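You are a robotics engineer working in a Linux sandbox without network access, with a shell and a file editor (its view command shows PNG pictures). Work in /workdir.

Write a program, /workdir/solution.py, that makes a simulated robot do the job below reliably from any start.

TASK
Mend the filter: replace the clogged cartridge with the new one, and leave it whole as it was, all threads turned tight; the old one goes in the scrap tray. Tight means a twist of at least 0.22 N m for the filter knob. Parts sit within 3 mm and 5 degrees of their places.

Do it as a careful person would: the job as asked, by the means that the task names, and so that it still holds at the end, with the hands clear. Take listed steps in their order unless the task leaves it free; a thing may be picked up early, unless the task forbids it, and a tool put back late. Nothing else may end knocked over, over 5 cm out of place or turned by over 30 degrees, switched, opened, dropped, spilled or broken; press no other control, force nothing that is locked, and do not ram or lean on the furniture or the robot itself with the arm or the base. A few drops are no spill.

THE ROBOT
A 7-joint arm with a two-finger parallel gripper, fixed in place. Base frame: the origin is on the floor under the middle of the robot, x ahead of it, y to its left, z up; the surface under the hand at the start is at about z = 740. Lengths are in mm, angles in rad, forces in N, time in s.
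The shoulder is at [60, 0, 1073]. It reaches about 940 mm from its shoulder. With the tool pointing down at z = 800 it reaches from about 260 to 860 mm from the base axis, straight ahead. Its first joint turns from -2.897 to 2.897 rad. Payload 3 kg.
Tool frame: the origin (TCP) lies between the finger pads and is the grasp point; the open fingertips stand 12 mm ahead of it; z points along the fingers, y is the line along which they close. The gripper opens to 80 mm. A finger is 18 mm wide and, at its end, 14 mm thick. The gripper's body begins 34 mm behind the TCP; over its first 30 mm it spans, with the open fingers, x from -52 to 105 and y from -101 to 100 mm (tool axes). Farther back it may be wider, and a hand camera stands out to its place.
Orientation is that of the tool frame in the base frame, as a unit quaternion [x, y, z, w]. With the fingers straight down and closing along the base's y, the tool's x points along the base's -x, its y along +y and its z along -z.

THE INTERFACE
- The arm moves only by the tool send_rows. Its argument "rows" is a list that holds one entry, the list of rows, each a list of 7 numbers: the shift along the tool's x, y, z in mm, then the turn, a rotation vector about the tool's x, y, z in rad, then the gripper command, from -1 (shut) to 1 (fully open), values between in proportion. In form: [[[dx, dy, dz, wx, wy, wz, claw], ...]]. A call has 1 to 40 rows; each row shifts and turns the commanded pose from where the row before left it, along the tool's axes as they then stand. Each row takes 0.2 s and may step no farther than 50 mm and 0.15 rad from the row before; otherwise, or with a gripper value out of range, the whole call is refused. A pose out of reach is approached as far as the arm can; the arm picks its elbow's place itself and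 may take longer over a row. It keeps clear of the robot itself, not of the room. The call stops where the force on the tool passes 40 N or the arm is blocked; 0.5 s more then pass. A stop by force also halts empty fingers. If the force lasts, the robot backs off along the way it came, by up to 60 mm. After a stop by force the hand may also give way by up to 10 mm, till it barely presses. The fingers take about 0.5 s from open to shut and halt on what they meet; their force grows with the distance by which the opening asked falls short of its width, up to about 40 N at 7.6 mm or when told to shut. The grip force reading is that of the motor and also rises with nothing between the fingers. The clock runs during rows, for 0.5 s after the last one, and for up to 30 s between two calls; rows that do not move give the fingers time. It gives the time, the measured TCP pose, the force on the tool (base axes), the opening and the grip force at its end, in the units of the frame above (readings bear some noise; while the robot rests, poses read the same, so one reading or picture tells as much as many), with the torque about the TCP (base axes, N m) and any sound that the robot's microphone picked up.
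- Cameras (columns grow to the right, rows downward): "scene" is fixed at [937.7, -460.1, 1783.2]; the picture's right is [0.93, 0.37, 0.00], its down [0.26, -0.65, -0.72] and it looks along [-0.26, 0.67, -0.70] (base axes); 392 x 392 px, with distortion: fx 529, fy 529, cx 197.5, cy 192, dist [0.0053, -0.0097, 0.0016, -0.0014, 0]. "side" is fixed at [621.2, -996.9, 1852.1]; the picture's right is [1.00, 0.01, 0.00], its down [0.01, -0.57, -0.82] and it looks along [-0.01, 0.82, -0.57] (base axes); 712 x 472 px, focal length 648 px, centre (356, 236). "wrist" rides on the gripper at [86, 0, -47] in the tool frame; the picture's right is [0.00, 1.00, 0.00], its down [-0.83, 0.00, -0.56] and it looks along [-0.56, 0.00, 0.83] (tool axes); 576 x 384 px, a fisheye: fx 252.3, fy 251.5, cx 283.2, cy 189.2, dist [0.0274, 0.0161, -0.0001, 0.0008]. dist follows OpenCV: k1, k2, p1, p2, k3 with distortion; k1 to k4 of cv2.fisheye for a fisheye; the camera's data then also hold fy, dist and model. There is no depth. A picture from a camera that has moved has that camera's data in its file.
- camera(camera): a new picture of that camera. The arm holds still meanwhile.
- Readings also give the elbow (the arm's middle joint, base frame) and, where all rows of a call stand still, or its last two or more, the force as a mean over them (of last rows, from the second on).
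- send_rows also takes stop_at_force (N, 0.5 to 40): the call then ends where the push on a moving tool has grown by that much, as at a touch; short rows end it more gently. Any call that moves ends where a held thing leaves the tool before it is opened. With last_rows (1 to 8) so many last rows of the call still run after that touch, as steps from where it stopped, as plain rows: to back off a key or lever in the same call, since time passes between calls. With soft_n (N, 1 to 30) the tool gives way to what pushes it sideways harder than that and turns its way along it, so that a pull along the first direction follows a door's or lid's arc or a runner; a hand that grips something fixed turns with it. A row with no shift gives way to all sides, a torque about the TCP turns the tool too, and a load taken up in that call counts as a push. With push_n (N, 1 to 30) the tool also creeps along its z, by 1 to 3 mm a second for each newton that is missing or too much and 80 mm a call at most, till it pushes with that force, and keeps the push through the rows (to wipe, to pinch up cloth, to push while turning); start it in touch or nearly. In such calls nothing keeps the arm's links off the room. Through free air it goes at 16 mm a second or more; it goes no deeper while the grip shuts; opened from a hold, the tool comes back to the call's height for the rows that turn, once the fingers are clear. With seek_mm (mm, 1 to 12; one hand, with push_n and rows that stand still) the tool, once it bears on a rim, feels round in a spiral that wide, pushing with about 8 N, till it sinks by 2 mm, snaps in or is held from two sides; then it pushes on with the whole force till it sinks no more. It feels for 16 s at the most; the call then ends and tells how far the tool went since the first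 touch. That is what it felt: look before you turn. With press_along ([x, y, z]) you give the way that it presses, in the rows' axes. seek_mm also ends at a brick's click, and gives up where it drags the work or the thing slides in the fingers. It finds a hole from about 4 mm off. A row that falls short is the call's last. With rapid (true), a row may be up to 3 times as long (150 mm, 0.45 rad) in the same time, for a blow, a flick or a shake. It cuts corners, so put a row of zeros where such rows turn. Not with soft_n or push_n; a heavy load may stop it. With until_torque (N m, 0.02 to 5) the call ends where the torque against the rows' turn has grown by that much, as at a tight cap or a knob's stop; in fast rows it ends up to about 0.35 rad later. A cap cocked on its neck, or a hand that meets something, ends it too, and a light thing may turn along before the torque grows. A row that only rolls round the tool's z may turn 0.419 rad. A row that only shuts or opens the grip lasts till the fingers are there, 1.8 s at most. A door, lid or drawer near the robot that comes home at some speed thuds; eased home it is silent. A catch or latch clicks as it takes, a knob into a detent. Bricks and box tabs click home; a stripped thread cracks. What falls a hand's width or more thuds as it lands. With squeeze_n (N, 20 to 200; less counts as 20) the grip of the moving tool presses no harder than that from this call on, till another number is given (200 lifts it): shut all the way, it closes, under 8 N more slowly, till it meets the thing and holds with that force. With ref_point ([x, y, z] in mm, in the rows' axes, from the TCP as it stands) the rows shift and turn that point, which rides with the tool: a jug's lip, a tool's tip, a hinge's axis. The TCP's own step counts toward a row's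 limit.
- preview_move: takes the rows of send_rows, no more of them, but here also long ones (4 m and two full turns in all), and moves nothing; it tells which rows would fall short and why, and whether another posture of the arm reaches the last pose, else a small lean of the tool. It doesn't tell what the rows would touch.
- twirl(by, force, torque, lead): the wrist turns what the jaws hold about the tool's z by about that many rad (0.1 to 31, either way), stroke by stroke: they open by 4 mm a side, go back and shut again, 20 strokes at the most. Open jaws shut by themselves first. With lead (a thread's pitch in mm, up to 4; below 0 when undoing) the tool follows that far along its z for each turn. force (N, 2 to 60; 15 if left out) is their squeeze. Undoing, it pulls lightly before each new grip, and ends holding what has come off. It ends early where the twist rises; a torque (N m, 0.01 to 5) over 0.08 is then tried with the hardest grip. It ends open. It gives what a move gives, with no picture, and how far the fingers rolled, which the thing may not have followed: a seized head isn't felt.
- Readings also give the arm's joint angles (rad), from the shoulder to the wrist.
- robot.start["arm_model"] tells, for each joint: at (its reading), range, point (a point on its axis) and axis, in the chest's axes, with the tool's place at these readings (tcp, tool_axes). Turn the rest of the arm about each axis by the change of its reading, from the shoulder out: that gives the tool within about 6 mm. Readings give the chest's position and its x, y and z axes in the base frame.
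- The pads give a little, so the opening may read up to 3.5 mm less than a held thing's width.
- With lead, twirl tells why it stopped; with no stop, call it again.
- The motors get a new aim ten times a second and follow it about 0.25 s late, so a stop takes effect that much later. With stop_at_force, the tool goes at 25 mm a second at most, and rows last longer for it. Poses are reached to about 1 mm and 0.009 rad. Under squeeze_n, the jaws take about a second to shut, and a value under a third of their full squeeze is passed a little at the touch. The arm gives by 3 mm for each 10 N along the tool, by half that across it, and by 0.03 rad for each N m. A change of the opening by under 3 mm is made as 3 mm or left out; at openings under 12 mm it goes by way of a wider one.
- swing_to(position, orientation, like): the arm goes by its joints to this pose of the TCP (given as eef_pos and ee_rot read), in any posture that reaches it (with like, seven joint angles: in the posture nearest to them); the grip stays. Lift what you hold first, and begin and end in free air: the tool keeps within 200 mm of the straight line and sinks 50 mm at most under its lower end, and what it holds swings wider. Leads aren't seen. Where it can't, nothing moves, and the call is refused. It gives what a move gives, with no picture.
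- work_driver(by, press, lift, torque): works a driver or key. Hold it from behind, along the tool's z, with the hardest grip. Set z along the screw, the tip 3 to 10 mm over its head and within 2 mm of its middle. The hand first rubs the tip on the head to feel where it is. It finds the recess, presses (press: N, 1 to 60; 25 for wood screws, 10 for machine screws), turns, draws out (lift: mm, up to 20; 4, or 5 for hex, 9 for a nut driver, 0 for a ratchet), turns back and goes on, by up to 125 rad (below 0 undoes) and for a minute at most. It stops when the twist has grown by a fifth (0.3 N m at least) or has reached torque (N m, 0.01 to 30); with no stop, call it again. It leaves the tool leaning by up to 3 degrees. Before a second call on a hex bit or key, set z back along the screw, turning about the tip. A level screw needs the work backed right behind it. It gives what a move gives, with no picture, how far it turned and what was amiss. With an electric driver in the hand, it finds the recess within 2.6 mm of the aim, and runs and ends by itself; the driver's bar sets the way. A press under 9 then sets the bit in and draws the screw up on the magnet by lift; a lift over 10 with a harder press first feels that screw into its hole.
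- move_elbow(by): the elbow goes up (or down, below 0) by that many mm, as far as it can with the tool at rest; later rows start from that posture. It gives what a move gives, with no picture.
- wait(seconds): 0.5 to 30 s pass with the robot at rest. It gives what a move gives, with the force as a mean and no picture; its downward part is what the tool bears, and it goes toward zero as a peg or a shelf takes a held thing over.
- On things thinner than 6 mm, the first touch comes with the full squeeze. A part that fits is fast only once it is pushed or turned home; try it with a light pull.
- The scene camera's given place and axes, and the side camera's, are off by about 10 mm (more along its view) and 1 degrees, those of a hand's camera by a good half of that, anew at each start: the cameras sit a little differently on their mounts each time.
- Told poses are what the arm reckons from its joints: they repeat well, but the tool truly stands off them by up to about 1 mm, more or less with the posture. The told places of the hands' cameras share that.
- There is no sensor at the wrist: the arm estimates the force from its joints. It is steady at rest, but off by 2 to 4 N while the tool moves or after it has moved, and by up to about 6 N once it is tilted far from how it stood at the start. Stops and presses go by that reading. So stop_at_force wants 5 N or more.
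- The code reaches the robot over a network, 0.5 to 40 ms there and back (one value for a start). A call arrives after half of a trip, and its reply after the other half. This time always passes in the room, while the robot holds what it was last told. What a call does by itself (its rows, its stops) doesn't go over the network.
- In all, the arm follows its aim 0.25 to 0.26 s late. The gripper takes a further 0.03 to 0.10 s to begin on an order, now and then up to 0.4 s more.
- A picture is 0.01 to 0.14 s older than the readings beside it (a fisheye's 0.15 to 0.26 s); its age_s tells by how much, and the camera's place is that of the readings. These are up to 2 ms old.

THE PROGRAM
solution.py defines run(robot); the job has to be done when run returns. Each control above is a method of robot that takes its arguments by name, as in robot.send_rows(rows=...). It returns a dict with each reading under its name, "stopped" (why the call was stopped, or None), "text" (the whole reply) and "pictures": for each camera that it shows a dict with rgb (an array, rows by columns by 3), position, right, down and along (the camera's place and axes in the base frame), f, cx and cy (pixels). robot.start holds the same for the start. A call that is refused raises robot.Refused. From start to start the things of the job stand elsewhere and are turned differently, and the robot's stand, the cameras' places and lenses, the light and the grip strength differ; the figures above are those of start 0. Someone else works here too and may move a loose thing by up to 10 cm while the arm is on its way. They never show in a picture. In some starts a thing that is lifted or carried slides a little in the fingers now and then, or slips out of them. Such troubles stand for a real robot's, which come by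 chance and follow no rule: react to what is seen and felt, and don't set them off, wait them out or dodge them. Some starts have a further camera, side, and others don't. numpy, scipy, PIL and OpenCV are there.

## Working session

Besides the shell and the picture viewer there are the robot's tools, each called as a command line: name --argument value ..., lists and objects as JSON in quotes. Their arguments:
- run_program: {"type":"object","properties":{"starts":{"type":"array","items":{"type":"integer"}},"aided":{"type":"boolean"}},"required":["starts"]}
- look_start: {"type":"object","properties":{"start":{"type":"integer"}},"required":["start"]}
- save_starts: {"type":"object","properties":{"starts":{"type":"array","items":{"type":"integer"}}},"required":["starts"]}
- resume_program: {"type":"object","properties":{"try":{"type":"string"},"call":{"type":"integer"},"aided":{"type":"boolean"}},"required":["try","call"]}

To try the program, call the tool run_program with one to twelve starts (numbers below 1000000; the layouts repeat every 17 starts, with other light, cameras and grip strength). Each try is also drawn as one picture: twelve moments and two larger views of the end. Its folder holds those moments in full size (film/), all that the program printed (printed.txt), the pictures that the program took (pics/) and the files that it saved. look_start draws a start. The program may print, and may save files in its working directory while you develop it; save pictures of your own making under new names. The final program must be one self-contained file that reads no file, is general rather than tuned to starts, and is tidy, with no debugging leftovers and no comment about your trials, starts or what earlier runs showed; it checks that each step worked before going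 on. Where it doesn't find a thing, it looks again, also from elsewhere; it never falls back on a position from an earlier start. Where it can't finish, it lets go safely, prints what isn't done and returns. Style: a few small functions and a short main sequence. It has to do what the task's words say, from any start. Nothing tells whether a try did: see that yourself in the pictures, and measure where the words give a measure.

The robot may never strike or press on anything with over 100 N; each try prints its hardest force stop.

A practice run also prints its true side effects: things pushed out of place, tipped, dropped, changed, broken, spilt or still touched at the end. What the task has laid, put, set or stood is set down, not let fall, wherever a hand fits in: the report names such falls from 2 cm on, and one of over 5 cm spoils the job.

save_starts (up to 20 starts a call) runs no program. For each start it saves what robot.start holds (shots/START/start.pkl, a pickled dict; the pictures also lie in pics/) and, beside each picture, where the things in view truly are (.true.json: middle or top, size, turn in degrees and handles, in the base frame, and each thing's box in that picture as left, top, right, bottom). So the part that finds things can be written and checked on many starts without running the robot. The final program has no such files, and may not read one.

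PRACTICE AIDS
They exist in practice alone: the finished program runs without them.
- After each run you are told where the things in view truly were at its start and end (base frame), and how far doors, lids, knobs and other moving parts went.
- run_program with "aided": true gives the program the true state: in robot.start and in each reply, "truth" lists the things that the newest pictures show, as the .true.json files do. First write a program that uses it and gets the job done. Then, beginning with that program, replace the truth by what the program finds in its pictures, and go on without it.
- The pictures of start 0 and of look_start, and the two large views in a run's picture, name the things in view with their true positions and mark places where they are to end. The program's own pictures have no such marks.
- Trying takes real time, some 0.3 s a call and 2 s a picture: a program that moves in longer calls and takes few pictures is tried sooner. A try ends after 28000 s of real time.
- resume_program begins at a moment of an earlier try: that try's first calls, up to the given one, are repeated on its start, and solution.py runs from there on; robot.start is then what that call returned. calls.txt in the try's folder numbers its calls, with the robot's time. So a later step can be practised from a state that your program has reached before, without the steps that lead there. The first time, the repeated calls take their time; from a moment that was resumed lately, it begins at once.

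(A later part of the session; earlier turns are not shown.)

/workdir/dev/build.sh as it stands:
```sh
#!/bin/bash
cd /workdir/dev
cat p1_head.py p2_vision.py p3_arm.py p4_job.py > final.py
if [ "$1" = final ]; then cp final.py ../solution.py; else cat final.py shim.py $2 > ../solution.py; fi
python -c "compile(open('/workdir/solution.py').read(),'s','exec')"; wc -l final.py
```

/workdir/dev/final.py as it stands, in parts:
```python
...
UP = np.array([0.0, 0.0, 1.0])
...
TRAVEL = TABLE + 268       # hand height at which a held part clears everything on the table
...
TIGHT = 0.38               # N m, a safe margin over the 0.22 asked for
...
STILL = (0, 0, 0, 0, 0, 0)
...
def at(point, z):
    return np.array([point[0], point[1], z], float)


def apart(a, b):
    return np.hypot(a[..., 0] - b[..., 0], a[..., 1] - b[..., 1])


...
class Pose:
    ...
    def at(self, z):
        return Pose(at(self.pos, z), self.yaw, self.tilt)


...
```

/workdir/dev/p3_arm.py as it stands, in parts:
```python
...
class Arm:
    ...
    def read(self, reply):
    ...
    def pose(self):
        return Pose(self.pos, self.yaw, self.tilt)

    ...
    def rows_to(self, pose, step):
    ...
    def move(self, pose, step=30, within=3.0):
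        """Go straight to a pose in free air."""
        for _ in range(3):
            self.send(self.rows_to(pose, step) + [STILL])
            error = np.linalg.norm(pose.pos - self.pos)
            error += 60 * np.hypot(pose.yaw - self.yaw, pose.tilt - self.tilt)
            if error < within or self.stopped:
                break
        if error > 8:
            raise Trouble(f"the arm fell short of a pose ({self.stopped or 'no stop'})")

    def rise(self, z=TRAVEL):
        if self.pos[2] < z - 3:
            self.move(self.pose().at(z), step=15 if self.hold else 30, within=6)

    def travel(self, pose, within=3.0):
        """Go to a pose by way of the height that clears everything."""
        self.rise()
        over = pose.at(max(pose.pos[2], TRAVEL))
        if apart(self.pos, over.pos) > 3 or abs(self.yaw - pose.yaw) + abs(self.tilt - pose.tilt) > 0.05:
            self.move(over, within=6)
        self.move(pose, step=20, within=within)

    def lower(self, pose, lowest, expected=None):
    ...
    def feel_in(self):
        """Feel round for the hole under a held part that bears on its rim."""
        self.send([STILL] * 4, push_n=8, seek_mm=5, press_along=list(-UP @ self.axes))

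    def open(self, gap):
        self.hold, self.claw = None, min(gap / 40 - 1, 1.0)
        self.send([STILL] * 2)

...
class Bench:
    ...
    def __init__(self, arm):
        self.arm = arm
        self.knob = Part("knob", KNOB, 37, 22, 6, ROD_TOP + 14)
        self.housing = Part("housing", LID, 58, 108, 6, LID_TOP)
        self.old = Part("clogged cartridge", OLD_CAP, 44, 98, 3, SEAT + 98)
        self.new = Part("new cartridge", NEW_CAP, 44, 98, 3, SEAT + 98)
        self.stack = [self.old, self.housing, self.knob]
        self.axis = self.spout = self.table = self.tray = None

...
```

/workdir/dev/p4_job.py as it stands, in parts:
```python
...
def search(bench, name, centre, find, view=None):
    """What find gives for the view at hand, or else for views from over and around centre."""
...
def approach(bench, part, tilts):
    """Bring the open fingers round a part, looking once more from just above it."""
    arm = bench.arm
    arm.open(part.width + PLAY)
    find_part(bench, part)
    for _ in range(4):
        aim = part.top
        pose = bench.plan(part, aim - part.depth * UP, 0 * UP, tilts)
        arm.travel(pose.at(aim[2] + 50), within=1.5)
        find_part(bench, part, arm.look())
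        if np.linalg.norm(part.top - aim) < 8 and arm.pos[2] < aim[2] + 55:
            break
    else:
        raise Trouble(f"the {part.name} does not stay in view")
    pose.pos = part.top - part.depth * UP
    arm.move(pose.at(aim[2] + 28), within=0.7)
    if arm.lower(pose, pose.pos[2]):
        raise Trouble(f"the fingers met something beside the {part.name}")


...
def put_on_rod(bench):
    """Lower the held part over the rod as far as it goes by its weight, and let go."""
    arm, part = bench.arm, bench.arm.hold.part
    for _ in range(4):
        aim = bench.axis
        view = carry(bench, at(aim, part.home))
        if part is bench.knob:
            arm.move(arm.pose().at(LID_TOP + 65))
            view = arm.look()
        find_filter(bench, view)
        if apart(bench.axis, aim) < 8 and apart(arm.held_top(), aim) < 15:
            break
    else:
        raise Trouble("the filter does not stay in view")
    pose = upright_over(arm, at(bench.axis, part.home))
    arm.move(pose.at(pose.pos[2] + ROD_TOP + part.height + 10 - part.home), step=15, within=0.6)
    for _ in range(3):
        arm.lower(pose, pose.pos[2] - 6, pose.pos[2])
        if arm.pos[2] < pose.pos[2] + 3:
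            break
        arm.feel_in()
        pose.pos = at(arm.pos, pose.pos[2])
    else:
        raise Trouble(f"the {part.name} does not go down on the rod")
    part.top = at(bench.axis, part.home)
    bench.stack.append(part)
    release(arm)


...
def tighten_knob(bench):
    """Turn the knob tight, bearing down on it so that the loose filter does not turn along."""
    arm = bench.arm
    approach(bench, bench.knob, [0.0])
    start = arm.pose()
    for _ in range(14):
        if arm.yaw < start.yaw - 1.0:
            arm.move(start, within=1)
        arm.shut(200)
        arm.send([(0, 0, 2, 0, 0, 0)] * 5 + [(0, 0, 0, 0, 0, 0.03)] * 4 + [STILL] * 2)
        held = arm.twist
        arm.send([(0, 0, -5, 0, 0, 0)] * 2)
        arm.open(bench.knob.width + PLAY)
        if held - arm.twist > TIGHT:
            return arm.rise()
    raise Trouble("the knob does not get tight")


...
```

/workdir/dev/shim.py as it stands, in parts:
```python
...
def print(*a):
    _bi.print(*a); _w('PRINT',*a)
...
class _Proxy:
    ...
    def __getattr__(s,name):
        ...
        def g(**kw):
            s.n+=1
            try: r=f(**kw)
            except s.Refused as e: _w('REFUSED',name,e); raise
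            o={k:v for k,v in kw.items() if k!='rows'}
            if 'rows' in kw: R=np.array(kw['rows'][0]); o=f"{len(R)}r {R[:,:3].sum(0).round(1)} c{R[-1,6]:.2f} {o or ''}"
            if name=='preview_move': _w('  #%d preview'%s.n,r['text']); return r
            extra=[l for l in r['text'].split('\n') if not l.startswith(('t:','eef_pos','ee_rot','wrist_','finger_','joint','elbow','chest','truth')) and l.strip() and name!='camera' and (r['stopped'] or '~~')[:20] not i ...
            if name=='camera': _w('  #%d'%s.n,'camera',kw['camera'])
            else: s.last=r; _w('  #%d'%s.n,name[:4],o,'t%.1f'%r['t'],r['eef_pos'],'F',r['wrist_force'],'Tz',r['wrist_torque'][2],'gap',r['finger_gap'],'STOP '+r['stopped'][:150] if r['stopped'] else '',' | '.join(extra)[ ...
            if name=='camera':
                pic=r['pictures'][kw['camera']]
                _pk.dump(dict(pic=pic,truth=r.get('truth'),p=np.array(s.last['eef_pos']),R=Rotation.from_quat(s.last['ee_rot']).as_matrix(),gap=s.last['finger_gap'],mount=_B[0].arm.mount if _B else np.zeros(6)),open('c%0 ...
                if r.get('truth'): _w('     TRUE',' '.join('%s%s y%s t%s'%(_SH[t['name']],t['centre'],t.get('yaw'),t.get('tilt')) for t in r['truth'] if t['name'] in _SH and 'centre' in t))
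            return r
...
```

View /workdir/runs/011_start0/film.png

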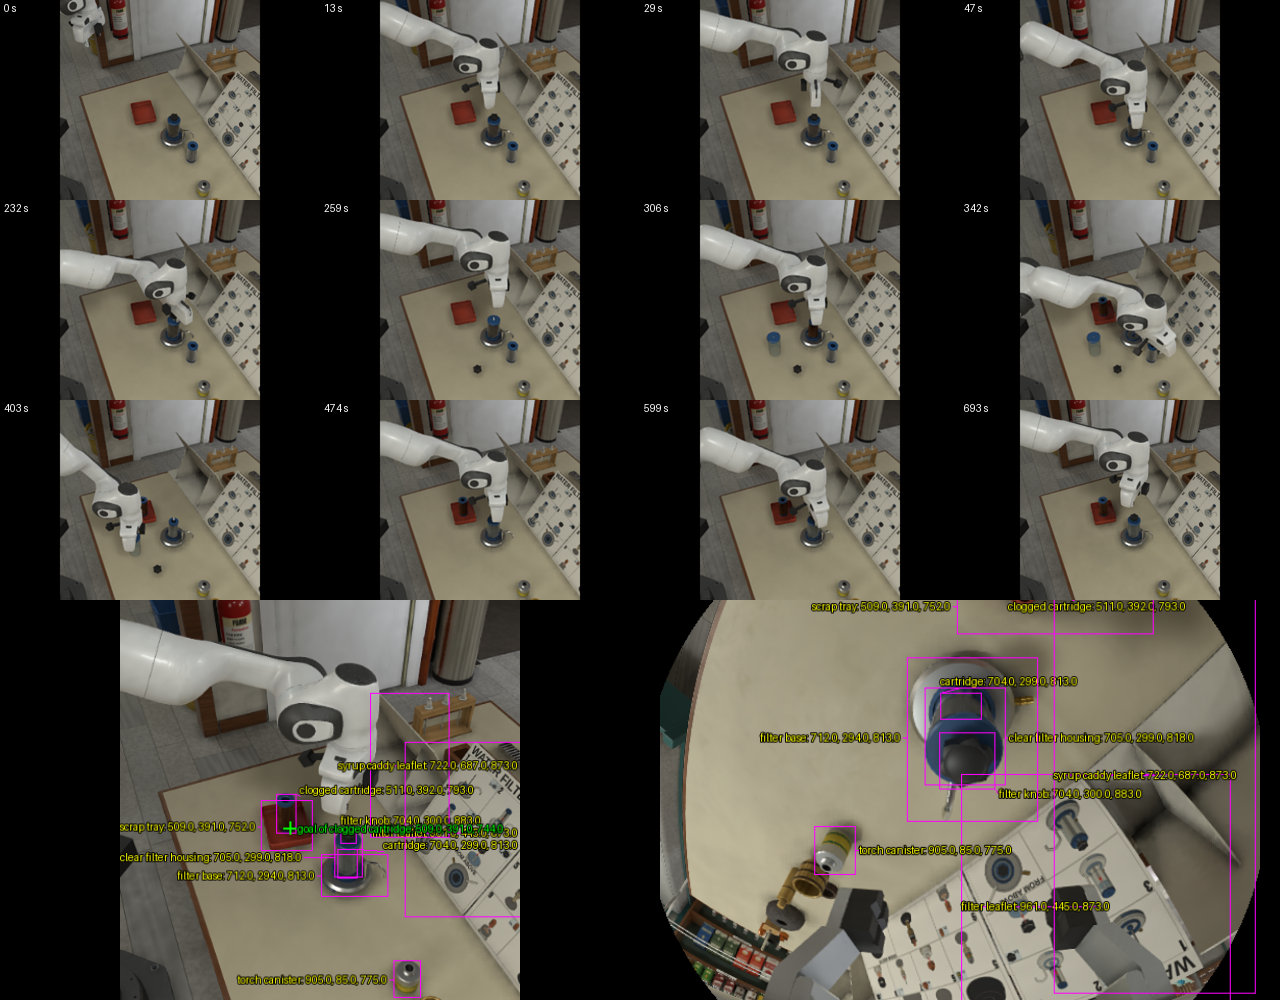

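```bash
cd /workdir; cut -c1-200 runs/011_start0/log.txt | sed -n '211,$p' | grep -v "send 2r \[ \?-\?0\.[0-9] " | grep -v camera; grep -o "STOP.*" runs/011_start0/log.txt | sort | uniq -c
```

```text
  #129 send 8r [ 18.2 132.2  -1.4] c-1.00  t369.8 [702.8, 297.0, 1008.1] F [1.5, -1.1, -3.3] Tz 0.33 gap 41.6  
     TRUE N[703.0, 298.0, 962.0] y-120.0 t0 H[569.0, 166.0, 794.0] y-56.0 t0 K[700.0, 110.0, 751.0] y118.0 t0 O[511.0, 392.0, 793.0] y-31.0 t0 T[509.0, 391.0, 752.0] y-55.0 t0
   = check_hold . . -> None offset [ 0.01 -0.   -3.9 ] tilt 6.2
   = measure . BARE_RING [703.21 297.42 773.  ] 130 -> [701.5  296.58 773.  ] 
  #132 send 3r [ 4.   0.2 17.6] c-1.00  t372.1 [701.4, 297.1, 990.2] F [1.0, -0.9, -0.5] Tz 0.28 gap 41.6  
  #135 send 40r [ 12.8   0.4 119.2] c-1.00 {'stop_at_force': 7} t382.4 [702.5, 296.9, 868.9] F [0.5, 0.4, 1.3] Tz 0.23 gap 41.6  
  #136 send 6r [ 1.9  0.1 17.9] c-1.00 {'stop_at_force': 7} t384.3 [702.8, 297.7, 858.7] F [2.2, -0.4, 0.4] Tz 0.23 gap 41.6 STOP stopped in row 6: the force on the tool changed by as much as was aske
  #137 send 2r [0. 0. 0.] c0.65  t385.4 [702.9, 297.8, 858.6] F [1.2, -1.5, 0.2] Tz 0.22 gap 66.4  mean force: [1.43, -1.35, 0.18]
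  #138 send 4r [ -4.8   0.  -44.7] c0.65  t386.7 [702.2, 297.3, 903.7] F [-0.6, 0.1, -1.2] Tz 0.01 gap 66.4  
>> check_on_filter . new cartridge
  #139 send 5r [ -11.1    0.  -103.7] c0.65  t388.2 [702.7, 296.9, 1007.5] F [-0.4, -0.1, 0.8] Tz 0.11 gap 66.4  
  #140 send 2r [ 1.2  0.2 -0.6] c0.65  t389.2 [702.0, 297.1, 1008.0] F [-0.9, 2.5, -2.0] Tz 0.16 gap 66.4  
  #141 send 5r [ 0.6 -0.2 71. ] c0.65  t390.7 [701.1, 296.3, 936.7] F [-0.7, -0.3, -0.4] Tz 0.09 gap 66.4  
     TRUE N[703.0, 298.0, 813.0] y-119.0 t0 H[569.0, 166.0, 794.0] y-56.0 t0 K[700.0, 110.0, 751.0] y118.0 t0 O[511.0, 392.0, 793.0] y-31.0 t0 T[509.0, 391.0, 752.0] y-55.0 t0
   = measure . FILLED_RING [701.5  296.58 773.  ] 130 -> [702.24 296.88 773.  ] 
   = measure . NEW_CAP [702.24 296.88 862.  ] 20 -> [702.66 296.7  862.  ] 
>> put_housing_on .
  #143 send 2r [0. 0. 0.] c1.00  t391.9 [701.1, 296.2, 936.7] F [-0.8, -0.3, -0.4] Tz 0.08 gap 80.1  mean force: [-0.75, -0.33, -0.47]
  #144 send 4r [ -0.2  -0.1 -71.3] c1.00  t393.2 [701.3, 296.7, 1008.7] F [0.3, -0.3, -0.3] Tz 0.06 gap 80.1  
  #145 send 8r [172.9 -73.3   0.5] c1.00  t395.3 [569.0, 163.2, 1007.5] F [-0.4, 1.1, 0.6] Tz 0.2 gap 80.1  
     TRUE N[703.0, 298.0, 813.0] y-119.0 t0 H[569.0, 166.0, 794.0] y-56.0 t0 K[700.0, 110.0, 751.0] y118.0 t0 O[511.0, 392.0, 793.0] y-31.0 t0 T[509.0, 391.0, 752.0] y-55.0 t0
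   = measure . LID [568.25 164.05 848.  ] 200 -> [567.51 162.38 848.  ] 
   = plan . housing [567.51 162.38 842.  ] [0. 0. 0.] [..] -> Pose([567.5 162.4 842. ] yaw-az 0 tilt 0) 
  #148 send 7r [  1.2  -1.6 110.1] c1.00  t398.3 [567.1, 162.7, 898.6] F [-0.1, -2.4, -1.5] Tz 0.27 gap 80.1  
     TRUE N[703.0, 298.0, 813.0] y-119.0 t0 H[569.0, 166.0, 794.0] y-56.0 t0 K[700.0, 110.0, 751.0] y118.0 t0 O[511.0, 392.0, 793.0] y-31.0 t0 T[509.0, 391.0, 752.0] y-55.0 t0
   = measure . LID [567.51 162.38 848.  ] 200 -> [568.55 164.16 848.  ] 
  #150 send 2r [-1.8  0.9 22.6] c1.00  t399.4 [568.7, 164.3, 875.7] F [-0.3, -1.1, -0.3] Tz 0.04 gap 80.1  
  #152 send 12r [-0.   0.  33.8] c1.00 {'stop_at_force': 7} t403.2 [568.5, 164.2, 842.4] F [-0.3, 0.0, -0.4] Tz 0.11 gap 80.1  
>> grasp . housing
  #153 send 2r [0. 0. 0.] c-1.00 {'squeeze_n': 35} t404.8 [568.5, 164.3, 842.5] F [-0.2, 0.3, -0.3] Tz 0.11 gap 55.9  mean force: [-0.24, 0.22, -0.37]
  #154 send 13r [  -0.3   -0.  -165.5] c-1.00  t407.9 [568.1, 163.3, 1008.4] F [-1.1, -0.4, -3.8] Tz -0.07 gap 55.9  
>> put_on_rod .
   = plan . housing [702.24 296.88 872.  ] [-0.01 -0.   -5.5 ] . -> Pose([702.2 296.9 866.5] yaw-az -0 tilt 0) 
  #155 send 8r [-172.8   77.1    0.8] c-1.00  t410.0 [702.9, 297.3, 1007.3] F [0.7, -0.2, -1.0] Tz 0.02 gap 55.9  
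     TRUE N[703.0, 298.0, 813.0] y-119.0 t0 H[702.0, 298.0, 960.0] y-49.0 t0 K[700.0, 110.0, 751.0] y118.0 t0 O[511.0, 392.0, 793.0] y-31.0 t0 T[509.0, 391.0, 752.0] y-55.0 t0
   = check_hold . . -> None offset [ 0.1  -0.   -6.59] tilt 0.8
   = measure . FILLED_RING [702.24 296.88 773.  ] 130 -> [701.35 296.28 773.  ] 
  #161 send 40r [  1.8   0.1 120. ] c-1.00 {'stop_at_force': 7} t422.2 [703.4, 297.5, 876.9] F [-2.5, 2.9, 0.4] Tz 0.36 gap 55.9  
  #162 send 6r [ 0.3  0.  18. ] c-1.00 {'stop_at_force': 7} t423.9 [703.2, 297.5, 869.6] F [-0.4, 0.5, 0.4] Tz 0.35 gap 55.9 STOP stopped in row 6: the force on the tool changed by as much as was aske
  #163 send 4r [ 2.1 -0.3 10.2] c-1.00 {'stop_at_force': 7} t425.4 [702.8, 297.7, 866.5] F [-0.7, 0.7, -1.1] Tz 0.36 gap 55.7 STOP stopped in row 4: the force on the tool changed by as much as was ask
  #164 send 2r [0. 0. 0.] c1.00  t426.5 [703.1, 296.6, 866.4] F [-0.3, 0.1, -1.1] Tz 0.29 gap 79.6  mean force: [-0.5, 0.27, -1.0]
  #165 send 4r [ -0.5  -0.  -45. ] c1.00  t427.8 [703.3, 296.2, 911.5] F [0.1, -0.1, -2.6] Tz 0.03 gap 79.6  
>> check_on_filter . housing
  #166 send 5r [ -1.4  -0.  -96.5] c1.00  t429.3 [702.6, 296.5, 1007.8] F [-1.6, -1.2, -2.9] Tz 0.14 gap 79.6  
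  #167 send 5r [ 1.9  0.3 70.8] c1.00  t430.8 [701.0, 296.6, 937.0] F [-0.1, 0.8, -2.2] Tz 0.12 gap 79.6  
     TRUE N[703.0, 298.0, 813.0] y-119.0 t0 H[703.0, 298.0, 818.0] y-49.0 t0 K[700.0, 110.0, 751.0] y118.0 t0 O[511.0, 392.0, 793.0] y-31.0 t0 T[509.0, 391.0, 752.0] y-55.0 t0
   = measure . LID [701.35 296.28 872.  ] 130 -> [702.81 296.75 872.  ] 
   = measure . LID [702.81 296.75 872.  ] 20 -> [702.81 296.75 872.  ] 
>> put_knob_on .
  #169 send 2r [0. 0. 0.] c0.48  t432.2 [701.0, 296.5, 937.1] F [-0.2, 0.8, -2.2] Tz 0.12 gap 59.4  mean force: [-0.23, 0.74, -2.12]
  #170 send 4r [ -0.1  -0.1 -70.9] c0.48  t433.5 [701.5, 296.3, 1008.3] F [-0.7, -0.8, -1.9] Tz 0.13 gap 59.4  
  #171 send 8r [  60.4 -175.8    0.1] c0.48  t435.6 [699.2, 109.0, 1008.4] F [1.6, -1.4, 0.5] Tz 0.37 gap 59.4  
     TRUE N[703.0, 298.0, 813.0] y-119.0 t0 H[703.0, 298.0, 818.0] y-49.0 t0 K[700.0, 110.0, 751.0] y118.0 t0 O[511.0, 392.0, 793.0] y-31.0 t0 T[509.0, 391.0, 752.0] y-55.0 t0
   = measure . KNOB [699.15 109.89 762.  ] 200 -> [697.95 108.47 762.  ] 
   = plan . knob [697.95 108.47 756.  ] [0. 0. 0.] [..] -> Pose([697.9 108.5 756. ] yaw-az 0 tilt 0) 
  #174 send 11r [  0.5  -1.4 196.4] c0.48  t439.4 [698.4, 110.1, 812.4] F [0.4, -0.9, -1.2] Tz -0.02 gap 59.4  
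     TRUE N[703.0, 298.0, 813.0] y-119.0 t0 H[703.0, 298.0, 818.0] y-49.0 t0 K[700.0, 110.0, 751.0] y118.0 t0 O[511.0, 392.0, 793.0] y-31.0 t0 T[509.0, 391.0, 752.0] y-55.0 t0
   = measure . KNOB [697.95 108.47 762.  ] 200 -> [700.26 109.56 762.  ] 
  #177 send 2r [-2.6  0.2 21.4] c0.48  t441.3 [700.4, 109.5, 790.4] F [-1.3, -0.9, -1.4] Tz -0.05 gap 59.4  
  #178 send 12r [ 0.2  0.1 34.4] c0.48 {'stop_at_force': 7} t444.2 [700.4, 108.7, 754.9] F [-0.2, -0.5, -1.1] Tz 0.35 gap 59.4  
>> grasp . knob
  #179 send 2r [0. 0. 0.] c-1.00 {'squeeze_n': 35} t445.9 [700.4, 108.7, 755.0] F [-0.1, -0.5, -1.0] Tz 0.35 gap 35.9  mean force: [-0.14, -0.55, -1.07]
  #180 send 18r [  -0.1    0.1 -253. ] c-1.00  t450.0 [700.7, 109.4, 1008.2] F [2.2, -1.0, -1.7] Tz 0.2 gap 35.9  
>> put_on_rod .
   = plan . knob [702.81 296.75 900.  ] [-0.01  0.   -6.99] . -> Pose([702.8 296.7 893. ] yaw-az 0 tilt 0) 
  #181 send 8r [-54.1 178.8   0.1] c-1.00  t452.1 [703.4, 297.5, 1008.3] F [1.4, 1.1, -1.8] Tz 0.21 gap 35.9  
     TRUE N[703.0, 298.0, 813.0] y-119.0 t0 H[703.0, 298.0, 818.0] y-49.0 t0 K[702.0, 297.0, 1004.0] y133.0 t1 O[511.0, 392.0, 793.0] y-31.0 t0 T[509.0, 391.0, 752.0] y-55.0 t0
   = check_hold . . -> None offset [-0.01  0.   -6.99] tilt 0.0
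  #184 send 4r [-0.1  0.1 71.3] c-1.00  t454.4 [702.8, 296.3, 935.8] F [-1.0, -1.3, -1.8] Tz 0.17 gap 35.9  
     TRUE N[703.0, 298.0, 813.0] y-119.0 t0 H[703.0, 298.0, 818.0] y-49.0 t0 K[702.0, 297.0, 932.0] y133.0 t0 O[511.0, 392.0, 793.0] y-31.0 t0 T[509.0, 391.0, 752.0] y-55.0 t0
   = measure . LID [702.81 296.75 872.  ] 130 -> [702.08 296.59 872.  ] 
  #186 send 3r [ 0.6  0.5 24.8] c-1.00  t455.6 [701.9, 296.8, 911.7] F [0.9, -0.8, -0.7] Tz 0.22 gap 35.9  
  #189 send 8r [-0.1  0.6 23.7] c-1.00 {'stop_at_force': 7} t459.2 [702.6, 297.3, 900.0] F [-0.7, 0.9, -0.4] Tz 0.07 gap 35.9 STOP stopped in row 7: the force on the tool changed by as much as was ask
  #190 send 5r [ 0.8 -0.4 13. ] c-1.00 {'stop_at_force': 7} t460.4 [702.6, 297.4, 900.0] F [1.3, 0.3, -0.2] Tz 0.1 gap 35.9 STOP stopped in row 3: the force on the tool changed by as much as was asked
  #191 send 4r [0. 0. 0.] c-1.00 {'push_n': 8, 'seek_mm': 5, 'press_along': [np.float64(0.0039050399796953916), np.float64(0.0008593486137507771), np.float64(0.9999920060594071)]} t463.3 [703.4, 298.5
  #192 send 3r [ 0.  -0.   6.1] c-1.00 {'stop_at_force': 7} t464.6 [703.4, 298.5, 893.1] F [1.2, -0.7, -0.3] Tz 0.26 gap 35.6 STOP stopped in row 3: the force on the tool changed by as much as was ask
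  #193 send 2r [0. 0. 0.] c0.48  t465.7 [703.4, 298.5, 893.1] F [0.6, -0.9, -0.7] Tz 0.27 gap 58.7  mean force: [0.77, -0.97, -0.54]
  #194 send 4r [ -0.1   0.  -45. ] c0.48  t467.0 [703.8, 298.1, 937.8] F [-2.0, -0.8, -1.5] Tz -0.01 gap 58.7  
>> screw_knob_down .
  #195 send 2r [0. 0. 0.] c0.48  t467.9 [703.8, 298.2, 937.6] F [-2.0, -0.9, -1.6] Tz -0.01 gap 58.7  mean force: [-1.99, -0.87, -1.45]
  #196 send 4r [ -0.2   0.  -70.4] c0.48  t469.2 [704.3, 298.4, 1008.2] F [1.0, -1.2, -1.2] Tz 0.09 gap 58.7  
  #197 send 2r [ 2.8 -0.7  0.2] c0.48  t470.1 [701.8, 297.7, 1008.1] F [-0.6, -1.8, -1.7] Tz 0.16 gap 58.7  
     TRUE N[703.0, 298.0, 813.0] y-120.0 t0 H[703.0, 298.0, 818.0] y-49.0 t0 K[703.0, 299.0, 889.0] y133.0 t0 O[511.0, 392.0, 793.0] y-31.0 t0 T[509.0, 391.0, 752.0] y-55.0 t0
   = measure . KNOBBED_LID [702.08 296.59 872.  ] 130 -> [702.13 296.14 872.  ] 
   = plan . knob [702.13 296.14 894.  ] [0. 0. 0.] . -> Pose([702.1 296.1 894. ] yaw-az 0 tilt 0) 
  #199 send 4r [ 0.5 -1.4 58.1] c0.48  t471.5 [702.0, 295.2, 950.2] F [-0.6, -0.8, -0.8] Tz 0.33 gap 58.7  
     TRUE N[703.0, 298.0, 813.0] y-120.0 t0 H[703.0, 298.0, 818.0] y-49.0 t0 K[703.0, 299.0, 889.0] y133.0 t0 O[511.0, 392.0, 793.0] y-31.0 t0 T[509.0, 391.0, 752.0] y-55.0 t0
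   = measure . KNOBBED_LID [702.13 296.14 872.  ] 130 -> [702.86 296.43 872.  ] 
  #201 send 2r [-1.5  0.7 22.2] c0.48  t472.5 [702.1, 296.8, 927.6] F [0.3, -1.1, -0.5] Tz 0.21 gap 58.7  
  #204 send 12r [ 0.4 -0.2 34.4] c0.48 {'stop_at_force': 7} t477.2 [703.0, 297.0, 893.4] F [-1.4, -2.6, -1.4] Tz 0.46 gap 58.7  
  #205 twir {'force': 30, 'by': 14, 'lead': 1.0, 'torque': 0.15} t531.9 [703.0, 297.9, 891.4] F [-0.5, -1.0, 0.0] Tz 0.08 gap 54.8  mean force: [-0.64, -0.85, 0.05] | fingers rolled: 13.998 | strokes:
  #206 twir {'force': 30, 'by': 14, 'lead': 1.0, 'torque': 0.15} t599.2 [702.7, 298.3, 890.1] F [0.4, -0.1, -0.7] Tz 0.07 gap 54.8  mean force: [0.36, -0.28, -0.99] | fingers rolled: 13.998 | strokes:
  #207 twir {'force': 30, 'by': 14, 'lead': 1.0, 'torque': 0.15} t653.9 [702.8, 297.2, 888.6] F [-1.0, 0.2, -0.7] Tz 0.18 gap 55.2 STOP the twist at the wrist rose to the torque asked for mean force: 
>> tighten_knob .
  #208 send 2r [0. 0. 0.] c0.48  t654.8 [702.8, 297.2, 888.6] F [-1.0, 0.1, -0.5] Tz 0.18 gap 59.2  mean force: [-1.07, 0.21, -0.65]
  #209 send 5r [   0.    -0.5 -119.4] c0.48  t656.3 [702.0, 297.1, 1008.1] F [-2.3, 1.6, -1.8] Tz 0.22 gap 59.2  
  #210 send 11r [ 0.1 -1.   0.1] c0.48  t659.1 [703.5, 296.9, 1007.6] F [1.4, -0.7, -2.5] Tz 0.21 gap 59.2  
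     TRUE N[703.0, 298.0, 813.0] y-120.0 t0 H[703.0, 298.0, 818.0] y-49.0 t0 K[703.0, 299.0, 883.0] y130.0 t0 O[511.0, 392.0, 793.0] y-31.0 t0 T[509.0, 391.0, 752.0] y-55.0 t0
   = measure . KNOBBED_LID [702.86 296.43 872.  ] 130 -> [702.76 295.38 872.  ] 
   = plan . knob [702.76 295.38 888.  ] [0. 0. 0.] . -> Pose([702.8 295.4 888. ] yaw-az 0 tilt 0) 
  #213 send 5r [ 0.1 -0.6 64.2] c0.48  t661.6 [703.0, 295.5, 943.9] F [1.8, 0.0, -1.2] Tz 0.12 gap 59.2  
     TRUE N[703.0, 298.0, 813.0] y-120.0 t0 H[703.0, 298.0, 818.0] y-49.0 t0 K[703.0, 299.0, 883.0] y130.0 t0 O[511.0, 392.0, 793.0] y-31.0 t0 T[509.0, 391.0, 752.0] y-55.0 t0
   = measure . KNOBBED_LID [702.76 295.38 872.  ] 130 -> [702.79 296.53 872.  ] 
  #216 send 12r [-0.4 -0.1 33.9] c0.48 {'stop_at_force': 7} t665.5 [702.8, 296.1, 888.8] F [2.0, -0.3, 1.3] Tz 0.16 gap 59.2  
  #217 send 2r [0. 0. 0.] c-1.00 {'squeeze_n': 200} t666.8 [701.8, 297.6, 888.6] F [-1.2, 2.7, -0.3] Tz 0.08 gap 35.9  mean force: [-0.28, 1.65, 0.47]
  #218 send 11r [ 0.  0. 10.] c-1.00  t669.5 [702.0, 297.8, 888.5] F [-8.1, -1.3, 16.8] Tz 0.2 gap 35.6  mean force: [-8.15, -1.1, 16.38]
  #219 send 2r [  0.   0. -10.] c-1.00  t670.4 [702.0, 297.8, 888.5] F [-1.2, 2.9, -0.4] Tz 0.33 gap 35.6  
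  #220 send 2r [0. 0. 0.] c0.48  t671.5 [702.7, 296.4, 888.8] F [1.0, -0.1, 0.1] Tz 0.14 gap 58.7  mean force: [0.31, 0.57, -0.32]
  #221 send 2r [0. 0. 0.] c-1.00 {'squeeze_n': 200} t672.6 [702.0, 297.9, 888.7] F [-0.6, 1.8, -0.9] Tz 0.12 gap 35.6  mean force: [0.07, 1.28, -0.31]
  #222 send 11r [ 0.  0. 10.] c-1.00  t675.3 [702.7, 299.1, 888.6] F [-8.3, 1.4, 15.1] Tz 0.5 gap 35.6  mean force: [-8.27, 1.11, 15.61]
  #223 send 2r [  0.   0. -10.] c-1.00  t676.2 [702.8, 299.1, 888.6] F [-1.4, 4.9, -0.2] Tz 0.34 gap 35.6  
  #224 send 2r [0. 0. 0.] c0.48  t677.8 [702.8, 299.2, 888.6] F [-2.2, -0.3, -0.2] Tz 0.13 gap 58.5  mean force: [-2.41, -0.22, -0.21]
  #225 send 2r [0. 0. 0.] c-1.00 {'squeeze_n': 200} t678.9 [702.8, 299.1, 888.6] F [-2.4, -0.5, -0.1] Tz 0.07 gap 35.6  mean force: [-2.24, -0.44, -0.14]
  #226 send 11r [ 0.  0. 10.] c-1.00  t681.6 [702.8, 299.2, 888.5] F [-5.4, 0.1, 16.1] Tz 0.45 gap 35.6  mean force: [-5.27, 0.17, 15.4]
  #227 send 2r [  0.   0. -10.] c-1.00  t682.5 [703.0, 299.1, 888.5] F [2.1, 4.6, -1.2] Tz 0.27 gap 35.6  
  #228 send 2r [0. 0. 0.] c0.48  t684.0 [703.0, 299.1, 888.5] F [-0.3, -0.2, -1.2] Tz 0.12 gap 58.5  mean force: [-0.3, -0.14, -1.16]
  #229 send 2r [0. 0. 0.] c-1.00 {'squeeze_n': 200} t685.1 [703.0, 299.1, 888.5] F [-0.2, -0.1, -1.0] Tz 0.14 gap 35.6  mean force: [-0.36, -0.28, -1.04]
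  #230 send 11r [ 0.  0. 10.] c-1.00  t687.8 [703.0, 299.2, 888.4] F [-2.4, 1.0, 13.3] Tz 0.76 gap 35.6  mean force: [-3.15, 0.19, 14.65]
  #231 send 2r [  0.   0. -10.] c-1.00  t688.8 [703.4, 299.1, 888.2] F [4.3, 3.7, -1.9] Tz 0.38 gap 35.6  
  #232 send 2r [0. 0. 0.] c0.48  t690.3 [703.4, 299.2, 888.2] F [1.8, -0.9, -1.8] Tz 0.17 gap 58.7  mean force: [1.82, -0.84, -1.88]
  #233 send 5r [  -0.7    0.2 -119.8] c0.48  t691.8 [703.2, 296.3, 1007.7] F [1.0, 0.4, -1.4] Tz 0.08 gap 58.7  
>> free_hand .
  #234 send 2r [0. 0. 0.] c0.50  t692.7 [703.2, 296.3, 1007.6] F [1.1, 0.4, -1.7] Tz 0.08 gap 58.7  mean force: [1.03, 0.38, -1.58]
PRINT The filter has its new cartridge and is closed tight; the old one is in the tray.
real 760 s, cpu 6
      1 STOP it has come off its thread and is still held fingers rolled: -12.566 | strokes: 5
      1 STOP stopped in row 14: the force on the tool changed by as much as was asked; the commanded pose now lies on the row's line, as far along as the tool got 
      2 STOP stopped in row 15: the force on the tool changed by as much as was asked; the commanded pose now lies on the row's line, as far along as the tool got 
      2 STOP stopped in row 3: the force on the tool changed by as much as was asked; the commanded pose now lies on the row's line, as far along as the tool got 
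      1 STOP stopped in row 4: it sank and bears again, or is held from two sides; the commanded pose is now the measured one mean force: [2.03, 0.18, 4.56] | the tool went since the first touch: [0.7, 0.8, -6.8]
      1 STOP stopped in row 4: the force on the tool changed by as much as was asked; the commanded pose now lies on the row's line, as far along as the tool got 
      1 STOP stopped in row 5: the held thing left the tool; the commanded pose is now the measured one 
      2 STOP stopped in row 6: the force on the tool changed by as much as was asked; the commanded pose now lies on the row's line, as far along as the tool got 
      1 STOP stopped in row 7: the force on the tool changed by as much as was asked; the commanded pose now lies on the row's line, as far along as the tool got 
      1 STOP stopped in row 7: the held thing left the tool; the commanded pose is now the measured one 
      1 STOP the twist at the wrist rose to the torque asked for mean force: [-1.04, 0.21, -0.67] | fingers rolled: 9.076 | strokes: 6
```

```bash
cd /workdir; python - <<'EOF'
def sub(f,a,b):
    p=open(f).read(); assert p.count(a)==1,(f,a,p.count(a)); open(f,'w').write(p.replace(a,b))
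A='dev/p3_arm.py'; J='dev/p4_job.py'
sub(A,'self.rows_to(pose, step) + [STILL])','self.rows_to(pose, step) + [STILL] * 3)')
sub(A,'''        self.rise()
        over = pose.at(max(pose.pos[2], TRAVEL))
        if apart(self.pos, over.pos) > 3 or abs(self.yaw - pose.yaw) + abs(self.tilt - pose.tilt) > 0.05:
            self.move(over, within=6)
        self.move(pose, step=20, within=within)
''','''        if apart(self.pos, pose.pos) > 6 or np.hypot(self.yaw - pose.yaw, self.tilt - pose.tilt) > 0.1:
            self.rise()
            if pose.pos[2] < TRAVEL:
                self.move(pose.at(TRAVEL), within=6)
        self.move(pose, step=25, within=within)
''')
sub(A,'LID, 58, 108, 6,','LID, 58, 108, 8,')
sub(A,'OLD_CAP, 44, 98, 3,','OLD_CAP, 44, 98, 6,')
sub(A,'NEW_CAP, 44, 98, 3,','NEW_CAP, 44, 98, 6,')
sub(A,'press_along=list(-UP @ self.axes)','press_along=(-UP @ self.axes).tolist()')
sub(J,'''    start = arm.pose()
    for _ in range(14):''','''    start, twists = arm.pose(), [0.0]
    for _ in range(16):''')
sub(J,'[(0, 0, 0, 0, 0, 0.03)] * 4','[(0, 0, 0, 0, 0, 0.025)] * 4')
sub(J,'''        if held - arm.twist > TIGHT:
''','''        twists.append(held - arm.twist)
        if np.mean(twists[-2:]) > TIGHT:
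''')
sub(J,'''    arm.move(pose.at(aim[2] + 28), within=0.7)''','''    arm.move(pose.at(aim[2] + 28), within=1.0)''')
sub(J,'step=15, within=0.6)','step=15, within=0.8)')
sub('dev/shim.py',"'STOP '+r['stopped'][:150]","'STOP '+r['stopped'].replace('the force on the tool changed by as much as was asked','touch').split('; the commanded')[0][:150]")
sub('dev/shim.py',"('t:','eef_pos'","('mean force','t:','eef_pos'")
EOF
cat > dev/sum.py <<'EOF'
import sys,glob,re
for d in sorted(sum([glob.glob('/workdir/runs/%s*'%a) for a in sys.argv[1:]],[]),key=lambda d:(d.split('/')[-1][:3],int(d.split('start')[1].split('_')[0]))):
    L=open(d+'/log.txt').read().split('\n'); o=[]; step=''; tw=[]; prev=None
    for i,l in enumerate(L):
        if l.startswith('>>') and l.endswith(' .') and not re.search('park|put_on_rod|free_hand',l): step=l.split()[1]
        if 'left the tool' in l or ('STOP' in l and not re.search('touch|come off|twist at|it sank',l)): o.append('   '+l.strip()[:220])
        if 'seek_mm' in l: o.append('   seek %s %s'%(step,l[l.index('STOP'):][:170] if 'STOP' in l else l))
        if l.startswith('PRINT') and 'closed tight' not in l: o.append('  '+l)
        m=re.search(r'check_hold.*offset \[(.*)\] tilt (\S+)',l)
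        if m: o.append('H %s:%s/%s'%(step[:9],','.join('%.1f'%float(x) for x in m.group(1).split()[::2]),m.group(2)))
        if 'Traceback' in l or 'REFUSED' in l: o.append(l)
        if step=='tighten_knob' and ' send ' in l:
            tz=float(re.search(r'Tz (\S+)',l).group(1))
            if re.search(r' 1\dr .*c-1',l): prev=tz
            elif prev is not None and 'c0.' in l: tw.append(round(prev-tz,2)); prev=None
    print(d.split('/')[-1],L[-2],'twists',tw)
    print('   '+' '.join(x[2:] for x in o if x[0]=='H'))
    for x in o:
        if x[0]!='H': print(x)
EOF
dev/build.sh
```

```text
948 final.py
```

run_program --starts '[1,2,3,4,8,9,13,14]' --aided true

```text
start 1: the program ran to its end; ended at 333 s after 102 calls; force stops 0; side effects: none; picture: runs/012_start1/film.png
truly, at the start (base frame, mm): cartridge middle [588.0, 543.0, 789.0], turned 37.0 degrees; clear filter housing middle [385.0, 548.0, 818.0], turned -45.0 degrees; filter knob middle [385.0, 548.0, 883.0], turned -45.0 degrees; clogged cartridge middle [385.0, 548.0, 813.0], turned -45.0 degrees; scrap tray top [144.0, 606.0, 744.0], turned -21.0 degrees; scrap tray middle [144.0, 606.0, 752.0], turned -21.0 degrees
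truly, at the end (base frame, mm): cartridge middle [588.0, 543.0, 789.0], turned 37.0 degrees; clear filter housing middle [442.0, 279.0, 794.0], turned -58.0 degrees; filter knob middle [334.0, 368.0, 751.0], turned 126.0 degrees; clogged cartridge middle [145.0, 608.0, 793.0], turned -12.0 degrees; scrap tray top [144.0, 606.0, 744.0], turned -21.0 degrees; torch canister middle [587.0, 332.0, 775.0], turned -45.0 degrees; filter leaflet middle [643.0, 692.0, 873.0], turned -45.0 degrees; filter base middle [393.0, 543.0, 813.0], turned -45.0 degrees; torch basket middle [647.0, 265.0, 775.0], turned -45.0 degrees; bamboo torch leaflet middle [882.0, 452.0, 873.0], turned -45.0 degrees; bamboo stem middle [686.0, 191.0, 785.0], turned -45.0 degrees; rattan collar middle [735.0, 247.0, 748.0], turned -45.0 degrees
fit new cartridge: there is no room for the hand with the new cartridge
fit new cartridge: there is no room for the hand with the new cartridge
fit new cartridge: there is no room for the hand with the new cartridge
fit new cartridge: there is no room for the hand with the new cartridge
fit new cartridge: there is no room for the hand with the new cartridge
fit new cartridge: there is no room for the hand with the new cartridge
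Not done: fit new cartridge, put housing on, put knob on, screw knob down, tighten knob

start 2: the program ran to its end; ended at 438 s after 159 calls; force stops 0; side effects: none; picture: runs/012_start2/film.png
truly, at the start (base frame, mm): cartridge middle [648.0, -582.0, 789.0], turned 177.0 degrees; clear filter housing middle [610.0, -435.0, 818.0], turned -90.0 degrees; filter knob middle [610.0, -435.0, 883.0], turned -90.0 degrees; clogged cartridge middle [610.0, -435.0, 813.0], turned -90.0 degrees; scrap tray top [508.0, -151.0, 744.0], turned -74.0 degrees; scrap tray middle [508.0, -151.0, 752.0], turned -74.0 degrees
truly, at the end (base frame, mm): cartridge middle [610.0, -434.0, 813.0], turned 163.0 degrees; clear filter housing middle [610.0, -434.0, 818.0], turned -90.0 degrees; filter knob middle [470.0, -559.0, 751.0], turned 69.0 degrees; clogged cartridge middle [512.0, -148.0, 793.0], turned -69.0 degrees; scrap tray top [508.0, -151.0, 744.0], turned -74.0 degrees; torch canister middle [600.0, -730.0, 775.0], turned -90.0 degrees; torch basket middle [595.0, -820.0, 775.0], turned -90.0 degrees; filter base middle [612.0, -444.0, 813.0], turned -90.0 degrees; bamboo stem middle [570.0, -900.0, 785.0], turned -90.0 degrees; rattan collar middle [645.0, -895.0, 748.0], turned -90.0 degrees; filter leaflet middle [894.0, -515.0, 873.0], turned -90.0 degrees; bamboo torch leaflet middle [894.0, -854.0, 873.0], turned -90.0 degrees
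put knob on: the arm fell short of a pose (no stop)
put knob on: the arm fell short of a pose (no stop)
put knob on: the arm fell short of a pose (no stop)
put knob on: the arm fell short of a pose (no stop)
put knob on: the arm fell short of a pose (no stop)
put knob on: the arm fell short of a pose (no stop)
Not done: put knob on, screw knob down, tighten knob

start 3: the program ran to its end; ended at 646 s after 178 calls; force stops 0; side effects: none; picture: runs/012_start3/film.png
truly, at the start (base frame, mm): cartridge middle [902.0, 17.0, 789.0], turned -39.0 degrees; clear filter housing middle [774.0, 159.0, 818.0], turned -45.0 degrees; filter knob middle [774.0, 159.0, 883.0], turned -45.0 degrees; clogged cartridge middle [774.0, 159.0, 813.0], turned -45.0 degrees; scrap tray top [586.0, 429.0, 744.0], turned -77.0 degrees; scrap tray middle [586.0, 429.0, 752.0], turned -77.0 degrees
truly, at the end (base frame, mm): cartridge middle [774.0, 159.0, 813.0], turned -28.0 degrees; clear filter housing middle [774.0, 160.0, 818.0], turned -47.0 degrees; filter knob middle [774.0, 159.0, 883.0], turned 104.0 degrees; clogged cartridge middle [589.0, 433.0, 793.0], turned -18.0 degrees; scrap tray top [586.0, 429.0, 744.0], turned -77.0 degrees; filter base middle [782.0, 154.0, 813.0], turned -46.0 degrees; filter leaflet middle [1032.0, 303.0, 873.0], turned -45.0 degrees; torch canister middle [976.0, -57.0, 775.0], turned -45.0 degrees; scrap tray middle [586.0, 429.0, 752.0], turned -77.0 degrees; syrup caddy leaflet middle [793.0, 545.0, 873.0], turned 135.0 degrees
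The filter has its new cartridge and is closed tight; the old one is in the tray.

start 4: the program ran to its end; ended at 649 s after 177 calls; force stops 0; side effects: none; picture: runs/012_start4/film.png
truly, at the start (base frame, mm): cartridge middle [861.0, 263.0, 789.0], turned -105.0 degrees; clear filter housing middle [704.0, 301.0, 818.0], turned -45.0 degrees; filter knob middle [704.0, 301.0, 883.0], turned -45.0 degrees; clogged cartridge middle [704.0, 301.0, 813.0], turned -45.0 degrees; scrap tray top [478.0, 460.0, 744.0], turned -65.0 degrees
truly, at the end (base frame, mm): cartridge middle [703.0, 299.0, 813.0], turned -129.0 degrees; clear filter housing middle [703.0, 301.0, 818.0], turned -48.0 degrees; filter knob middle [703.0, 300.0, 883.0], turned 111.0 degrees; clogged cartridge middle [481.0, 465.0, 793.0], turned -24.0 degrees; scrap tray top [478.0, 460.0, 744.0], turned -65.0 degrees; filter base middle [711.0, 295.0, 813.0], turned -46.0 degrees; filter leaflet middle [961.0, 445.0, 873.0], turned -45.0 degrees; torch canister middle [905.0, 85.0, 775.0], turned -45.0 degrees; scrap tray middle [478.0, 460.0, 752.0], turned -65.0 degrees; syrup caddy leaflet middle [722.0, 687.0, 873.0], turned 135.0 degrees
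The filter has its new cartridge and is closed tight; the old one is in the tray.

start 8: the program ran to its end; ended at 676 s after 192 calls; force stops 0; side effects: none; picture: runs/012_start8/film.png
truly, at the start (base frame, mm): cartridge middle [914.0, 79.0, 789.0], turned -120.0 degrees; clear filter housing middle [810.0, 194.0, 818.0], turned -45.0 degrees; filter knob middle [810.0, 194.0, 883.0], turned -45.0 degrees; clogged cartridge middle [810.0, 194.0, 813.0], turned -45.0 degrees; scrap tray top [653.0, 317.0, 744.0], turned -34.0 degrees; scrap tray middle [653.0, 317.0, 752.0], turned -34.0 degrees
truly, at the end (base frame, mm): cartridge middle [809.0, 193.0, 813.0], turned -131.0 degrees; clear filter housing middle [810.0, 194.0, 818.0], turned -43.0 degrees; filter knob middle [810.0, 194.0, 883.0], turned 96.0 degrees; clogged cartridge middle [656.0, 320.0, 793.0], turned -32.0 degrees; scrap tray top [653.0, 317.0, 744.0], turned -34.0 degrees; filter base middle [817.0, 188.0, 813.0], turned -47.0 degrees; scrap tray middle [653.0, 317.0, 752.0], turned -34.0 degrees; filter leaflet middle [1067.0, 338.0, 873.0], turned -45.0 degrees; torch canister middle [1011.0, -21.0, 775.0], turned -45.0 degrees; syrup caddy leaflet middle [828.0, 581.0, 873.0], turned 135.0 degrees
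fit new cartridge: the new cartridge slipped out of the fingers
The filter has its new cartridge and is closed tight; the old one is in the tray.

start 9: the program ran to its end; ended at 671 s after 201 calls; force stops 0; side effects: none; picture: runs/012_start9/film.png
truly, at the start (base frame, mm): cartridge middle [490.0, 289.0, 789.0], turned -33.0 degrees; clear filter housing middle [633.0, 301.0, 818.0], turned -45.0 degrees; filter knob middle [633.0, 301.0, 883.0], turned -45.0 degrees; clogged cartridge middle [633.0, 301.0, 813.0], turned -45.0 degrees; scrap tray top [422.0, 449.0, 744.0], turned -65.0 degrees; scrap tray middle [422.0, 449.0, 752.0], turned -65.0 degrees
truly, at the end (base frame, mm): cartridge middle [631.0, 302.0, 813.0], turned -44.0 degrees; clear filter housing middle [631.0, 302.0, 818.0], turned -49.0 degrees; filter knob middle [632.0, 301.0, 883.0], turned 108.0 degrees; clogged cartridge middle [426.0, 453.0, 793.0], turned -22.0 degrees; scrap tray top [422.0, 449.0, 744.0], turned -65.0 degrees; filter base middle [639.0, 296.0, 813.0], turned -48.0 degrees; filter leaflet middle [890.0, 445.0, 873.0], turned -45.0 degrees; scrap tray middle [422.0, 449.0, 752.0], turned -65.0 degrees; torch canister middle [834.0, 85.0, 775.0], turned -45.0 degrees; syrup caddy leaflet middle [651.0, 687.0, 873.0], turned 135.0 degrees
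fit new cartridge: there is no room for the hand with the new cartridge
The filter has its new cartridge and is closed tight; the old one is in the tray.

start 13: the program ran to its end; ended at 684 s after 209 calls; force stops 0; side effects: none; picture: runs/012_start13/film.png
truly, at the start (base frame, mm): cartridge middle [745.0, 26.0, 789.0], turned 167.0 degrees; clear filter housing middle [739.0, 265.0, 818.0], turned -45.0 degrees; filter knob middle [739.0, 265.0, 883.0], turned -45.0 degrees; clogged cartridge middle [739.0, 265.0, 813.0], turned -45.0 degrees; scrap tray top [500.0, 340.0, 744.0], turned -38.0 degrees; scrap tray middle [500.0, 340.0, 752.0], turned -38.0 degrees
truly, at the end (base frame, mm): cartridge middle [738.0, 264.0, 813.0], turned -177.0 degrees; clear filter housing middle [738.0, 265.0, 818.0], turned -48.0 degrees; filter knob middle [738.0, 265.0, 883.0], turned 97.0 degrees; clogged cartridge middle [502.0, 343.0, 793.0], turned -29.0 degrees; scrap tray top [500.0, 340.0, 744.0], turned -38.0 degrees; filter base middle [745.0, 260.0, 813.0], turned -48.0 degrees; filter leaflet middle [996.0, 409.0, 873.0], turned -45.0 degrees; scrap tray middle [500.0, 340.0, 752.0], turned -38.0 degrees; torch canister middle [940.0, 49.0, 775.0], turned -45.0 degrees; syrup caddy leaflet middle [758.0, 651.0, 873.0], turned 135.0 degrees
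put knob on: the fingers missed the knob
The filter has its new cartridge and is closed tight; the old one is in the tray.

start 14: the program ran to its end; ended at 354 s after 120 calls; force stops 0; side effects: none; picture: runs/012_start14/film.png
truly, at the start (base frame, mm): cartridge middle [550.0, 683.0, 789.0], turned -31.0 degrees; clear filter housing middle [385.0, 610.0, 818.0], turned 0.0 degrees; filter knob middle [385.0, 610.0, 883.0], turned 0.0 degrees; clogged cartridge middle [385.0, 610.0, 813.0], turned 0.0 degrees; scrap tray top [99.0, 563.0, 744.0], turned -23.0 degrees; scrap tray middle [99.0, 563.0, 752.0], turned -23.0 degrees
truly, at the end (base frame, mm): cartridge middle [550.0, 683.0, 789.0], turned -31.0 degrees; clear filter housing middle [373.0, 418.0, 794.0], turned -8.0 degrees; filter knob middle [510.0, 470.0, 751.0], turned 155.0 degrees; clogged cartridge middle [100.0, 565.0, 793.0], turned 23.0 degrees; scrap tray top [99.0, 563.0, 744.0], turned -23.0 degrees; filter base middle [394.0, 612.0, 813.0], turned 0.0 degrees; torch canister middle [680.0, 600.0, 775.0], turned 0.0 degrees; filter leaflet middle [465.0, 894.0, 873.0], turned 0.0 degrees; torch basket middle [770.0, 595.0, 775.0], turned 0.0 degrees; bamboo stem middle [850.0, 570.0, 785.0], turned 0.0 degrees; rattan collar middle [845.0, 645.0, 748.0], turned 0.0 degrees; bamboo torch leaflet middle [804.0, 894.0, 873.0], turned 0.0 degrees
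fit new cartridge: the arm fell short of a pose (no stop)
fit new cartridge: the arm fell short of a pose (no stop)
fit new cartridge: the arm fell short of a pose (no stop)
fit new cartridge: the arm fell short of a pose (no stop)
fit new cartridge: the arm fell short of a pose (no stop)
fit new cartridge: the arm fell short of a pose (no stop)
Not done: fit new cartridge, put housing on, put knob on, screw knob down, tighten knob
```

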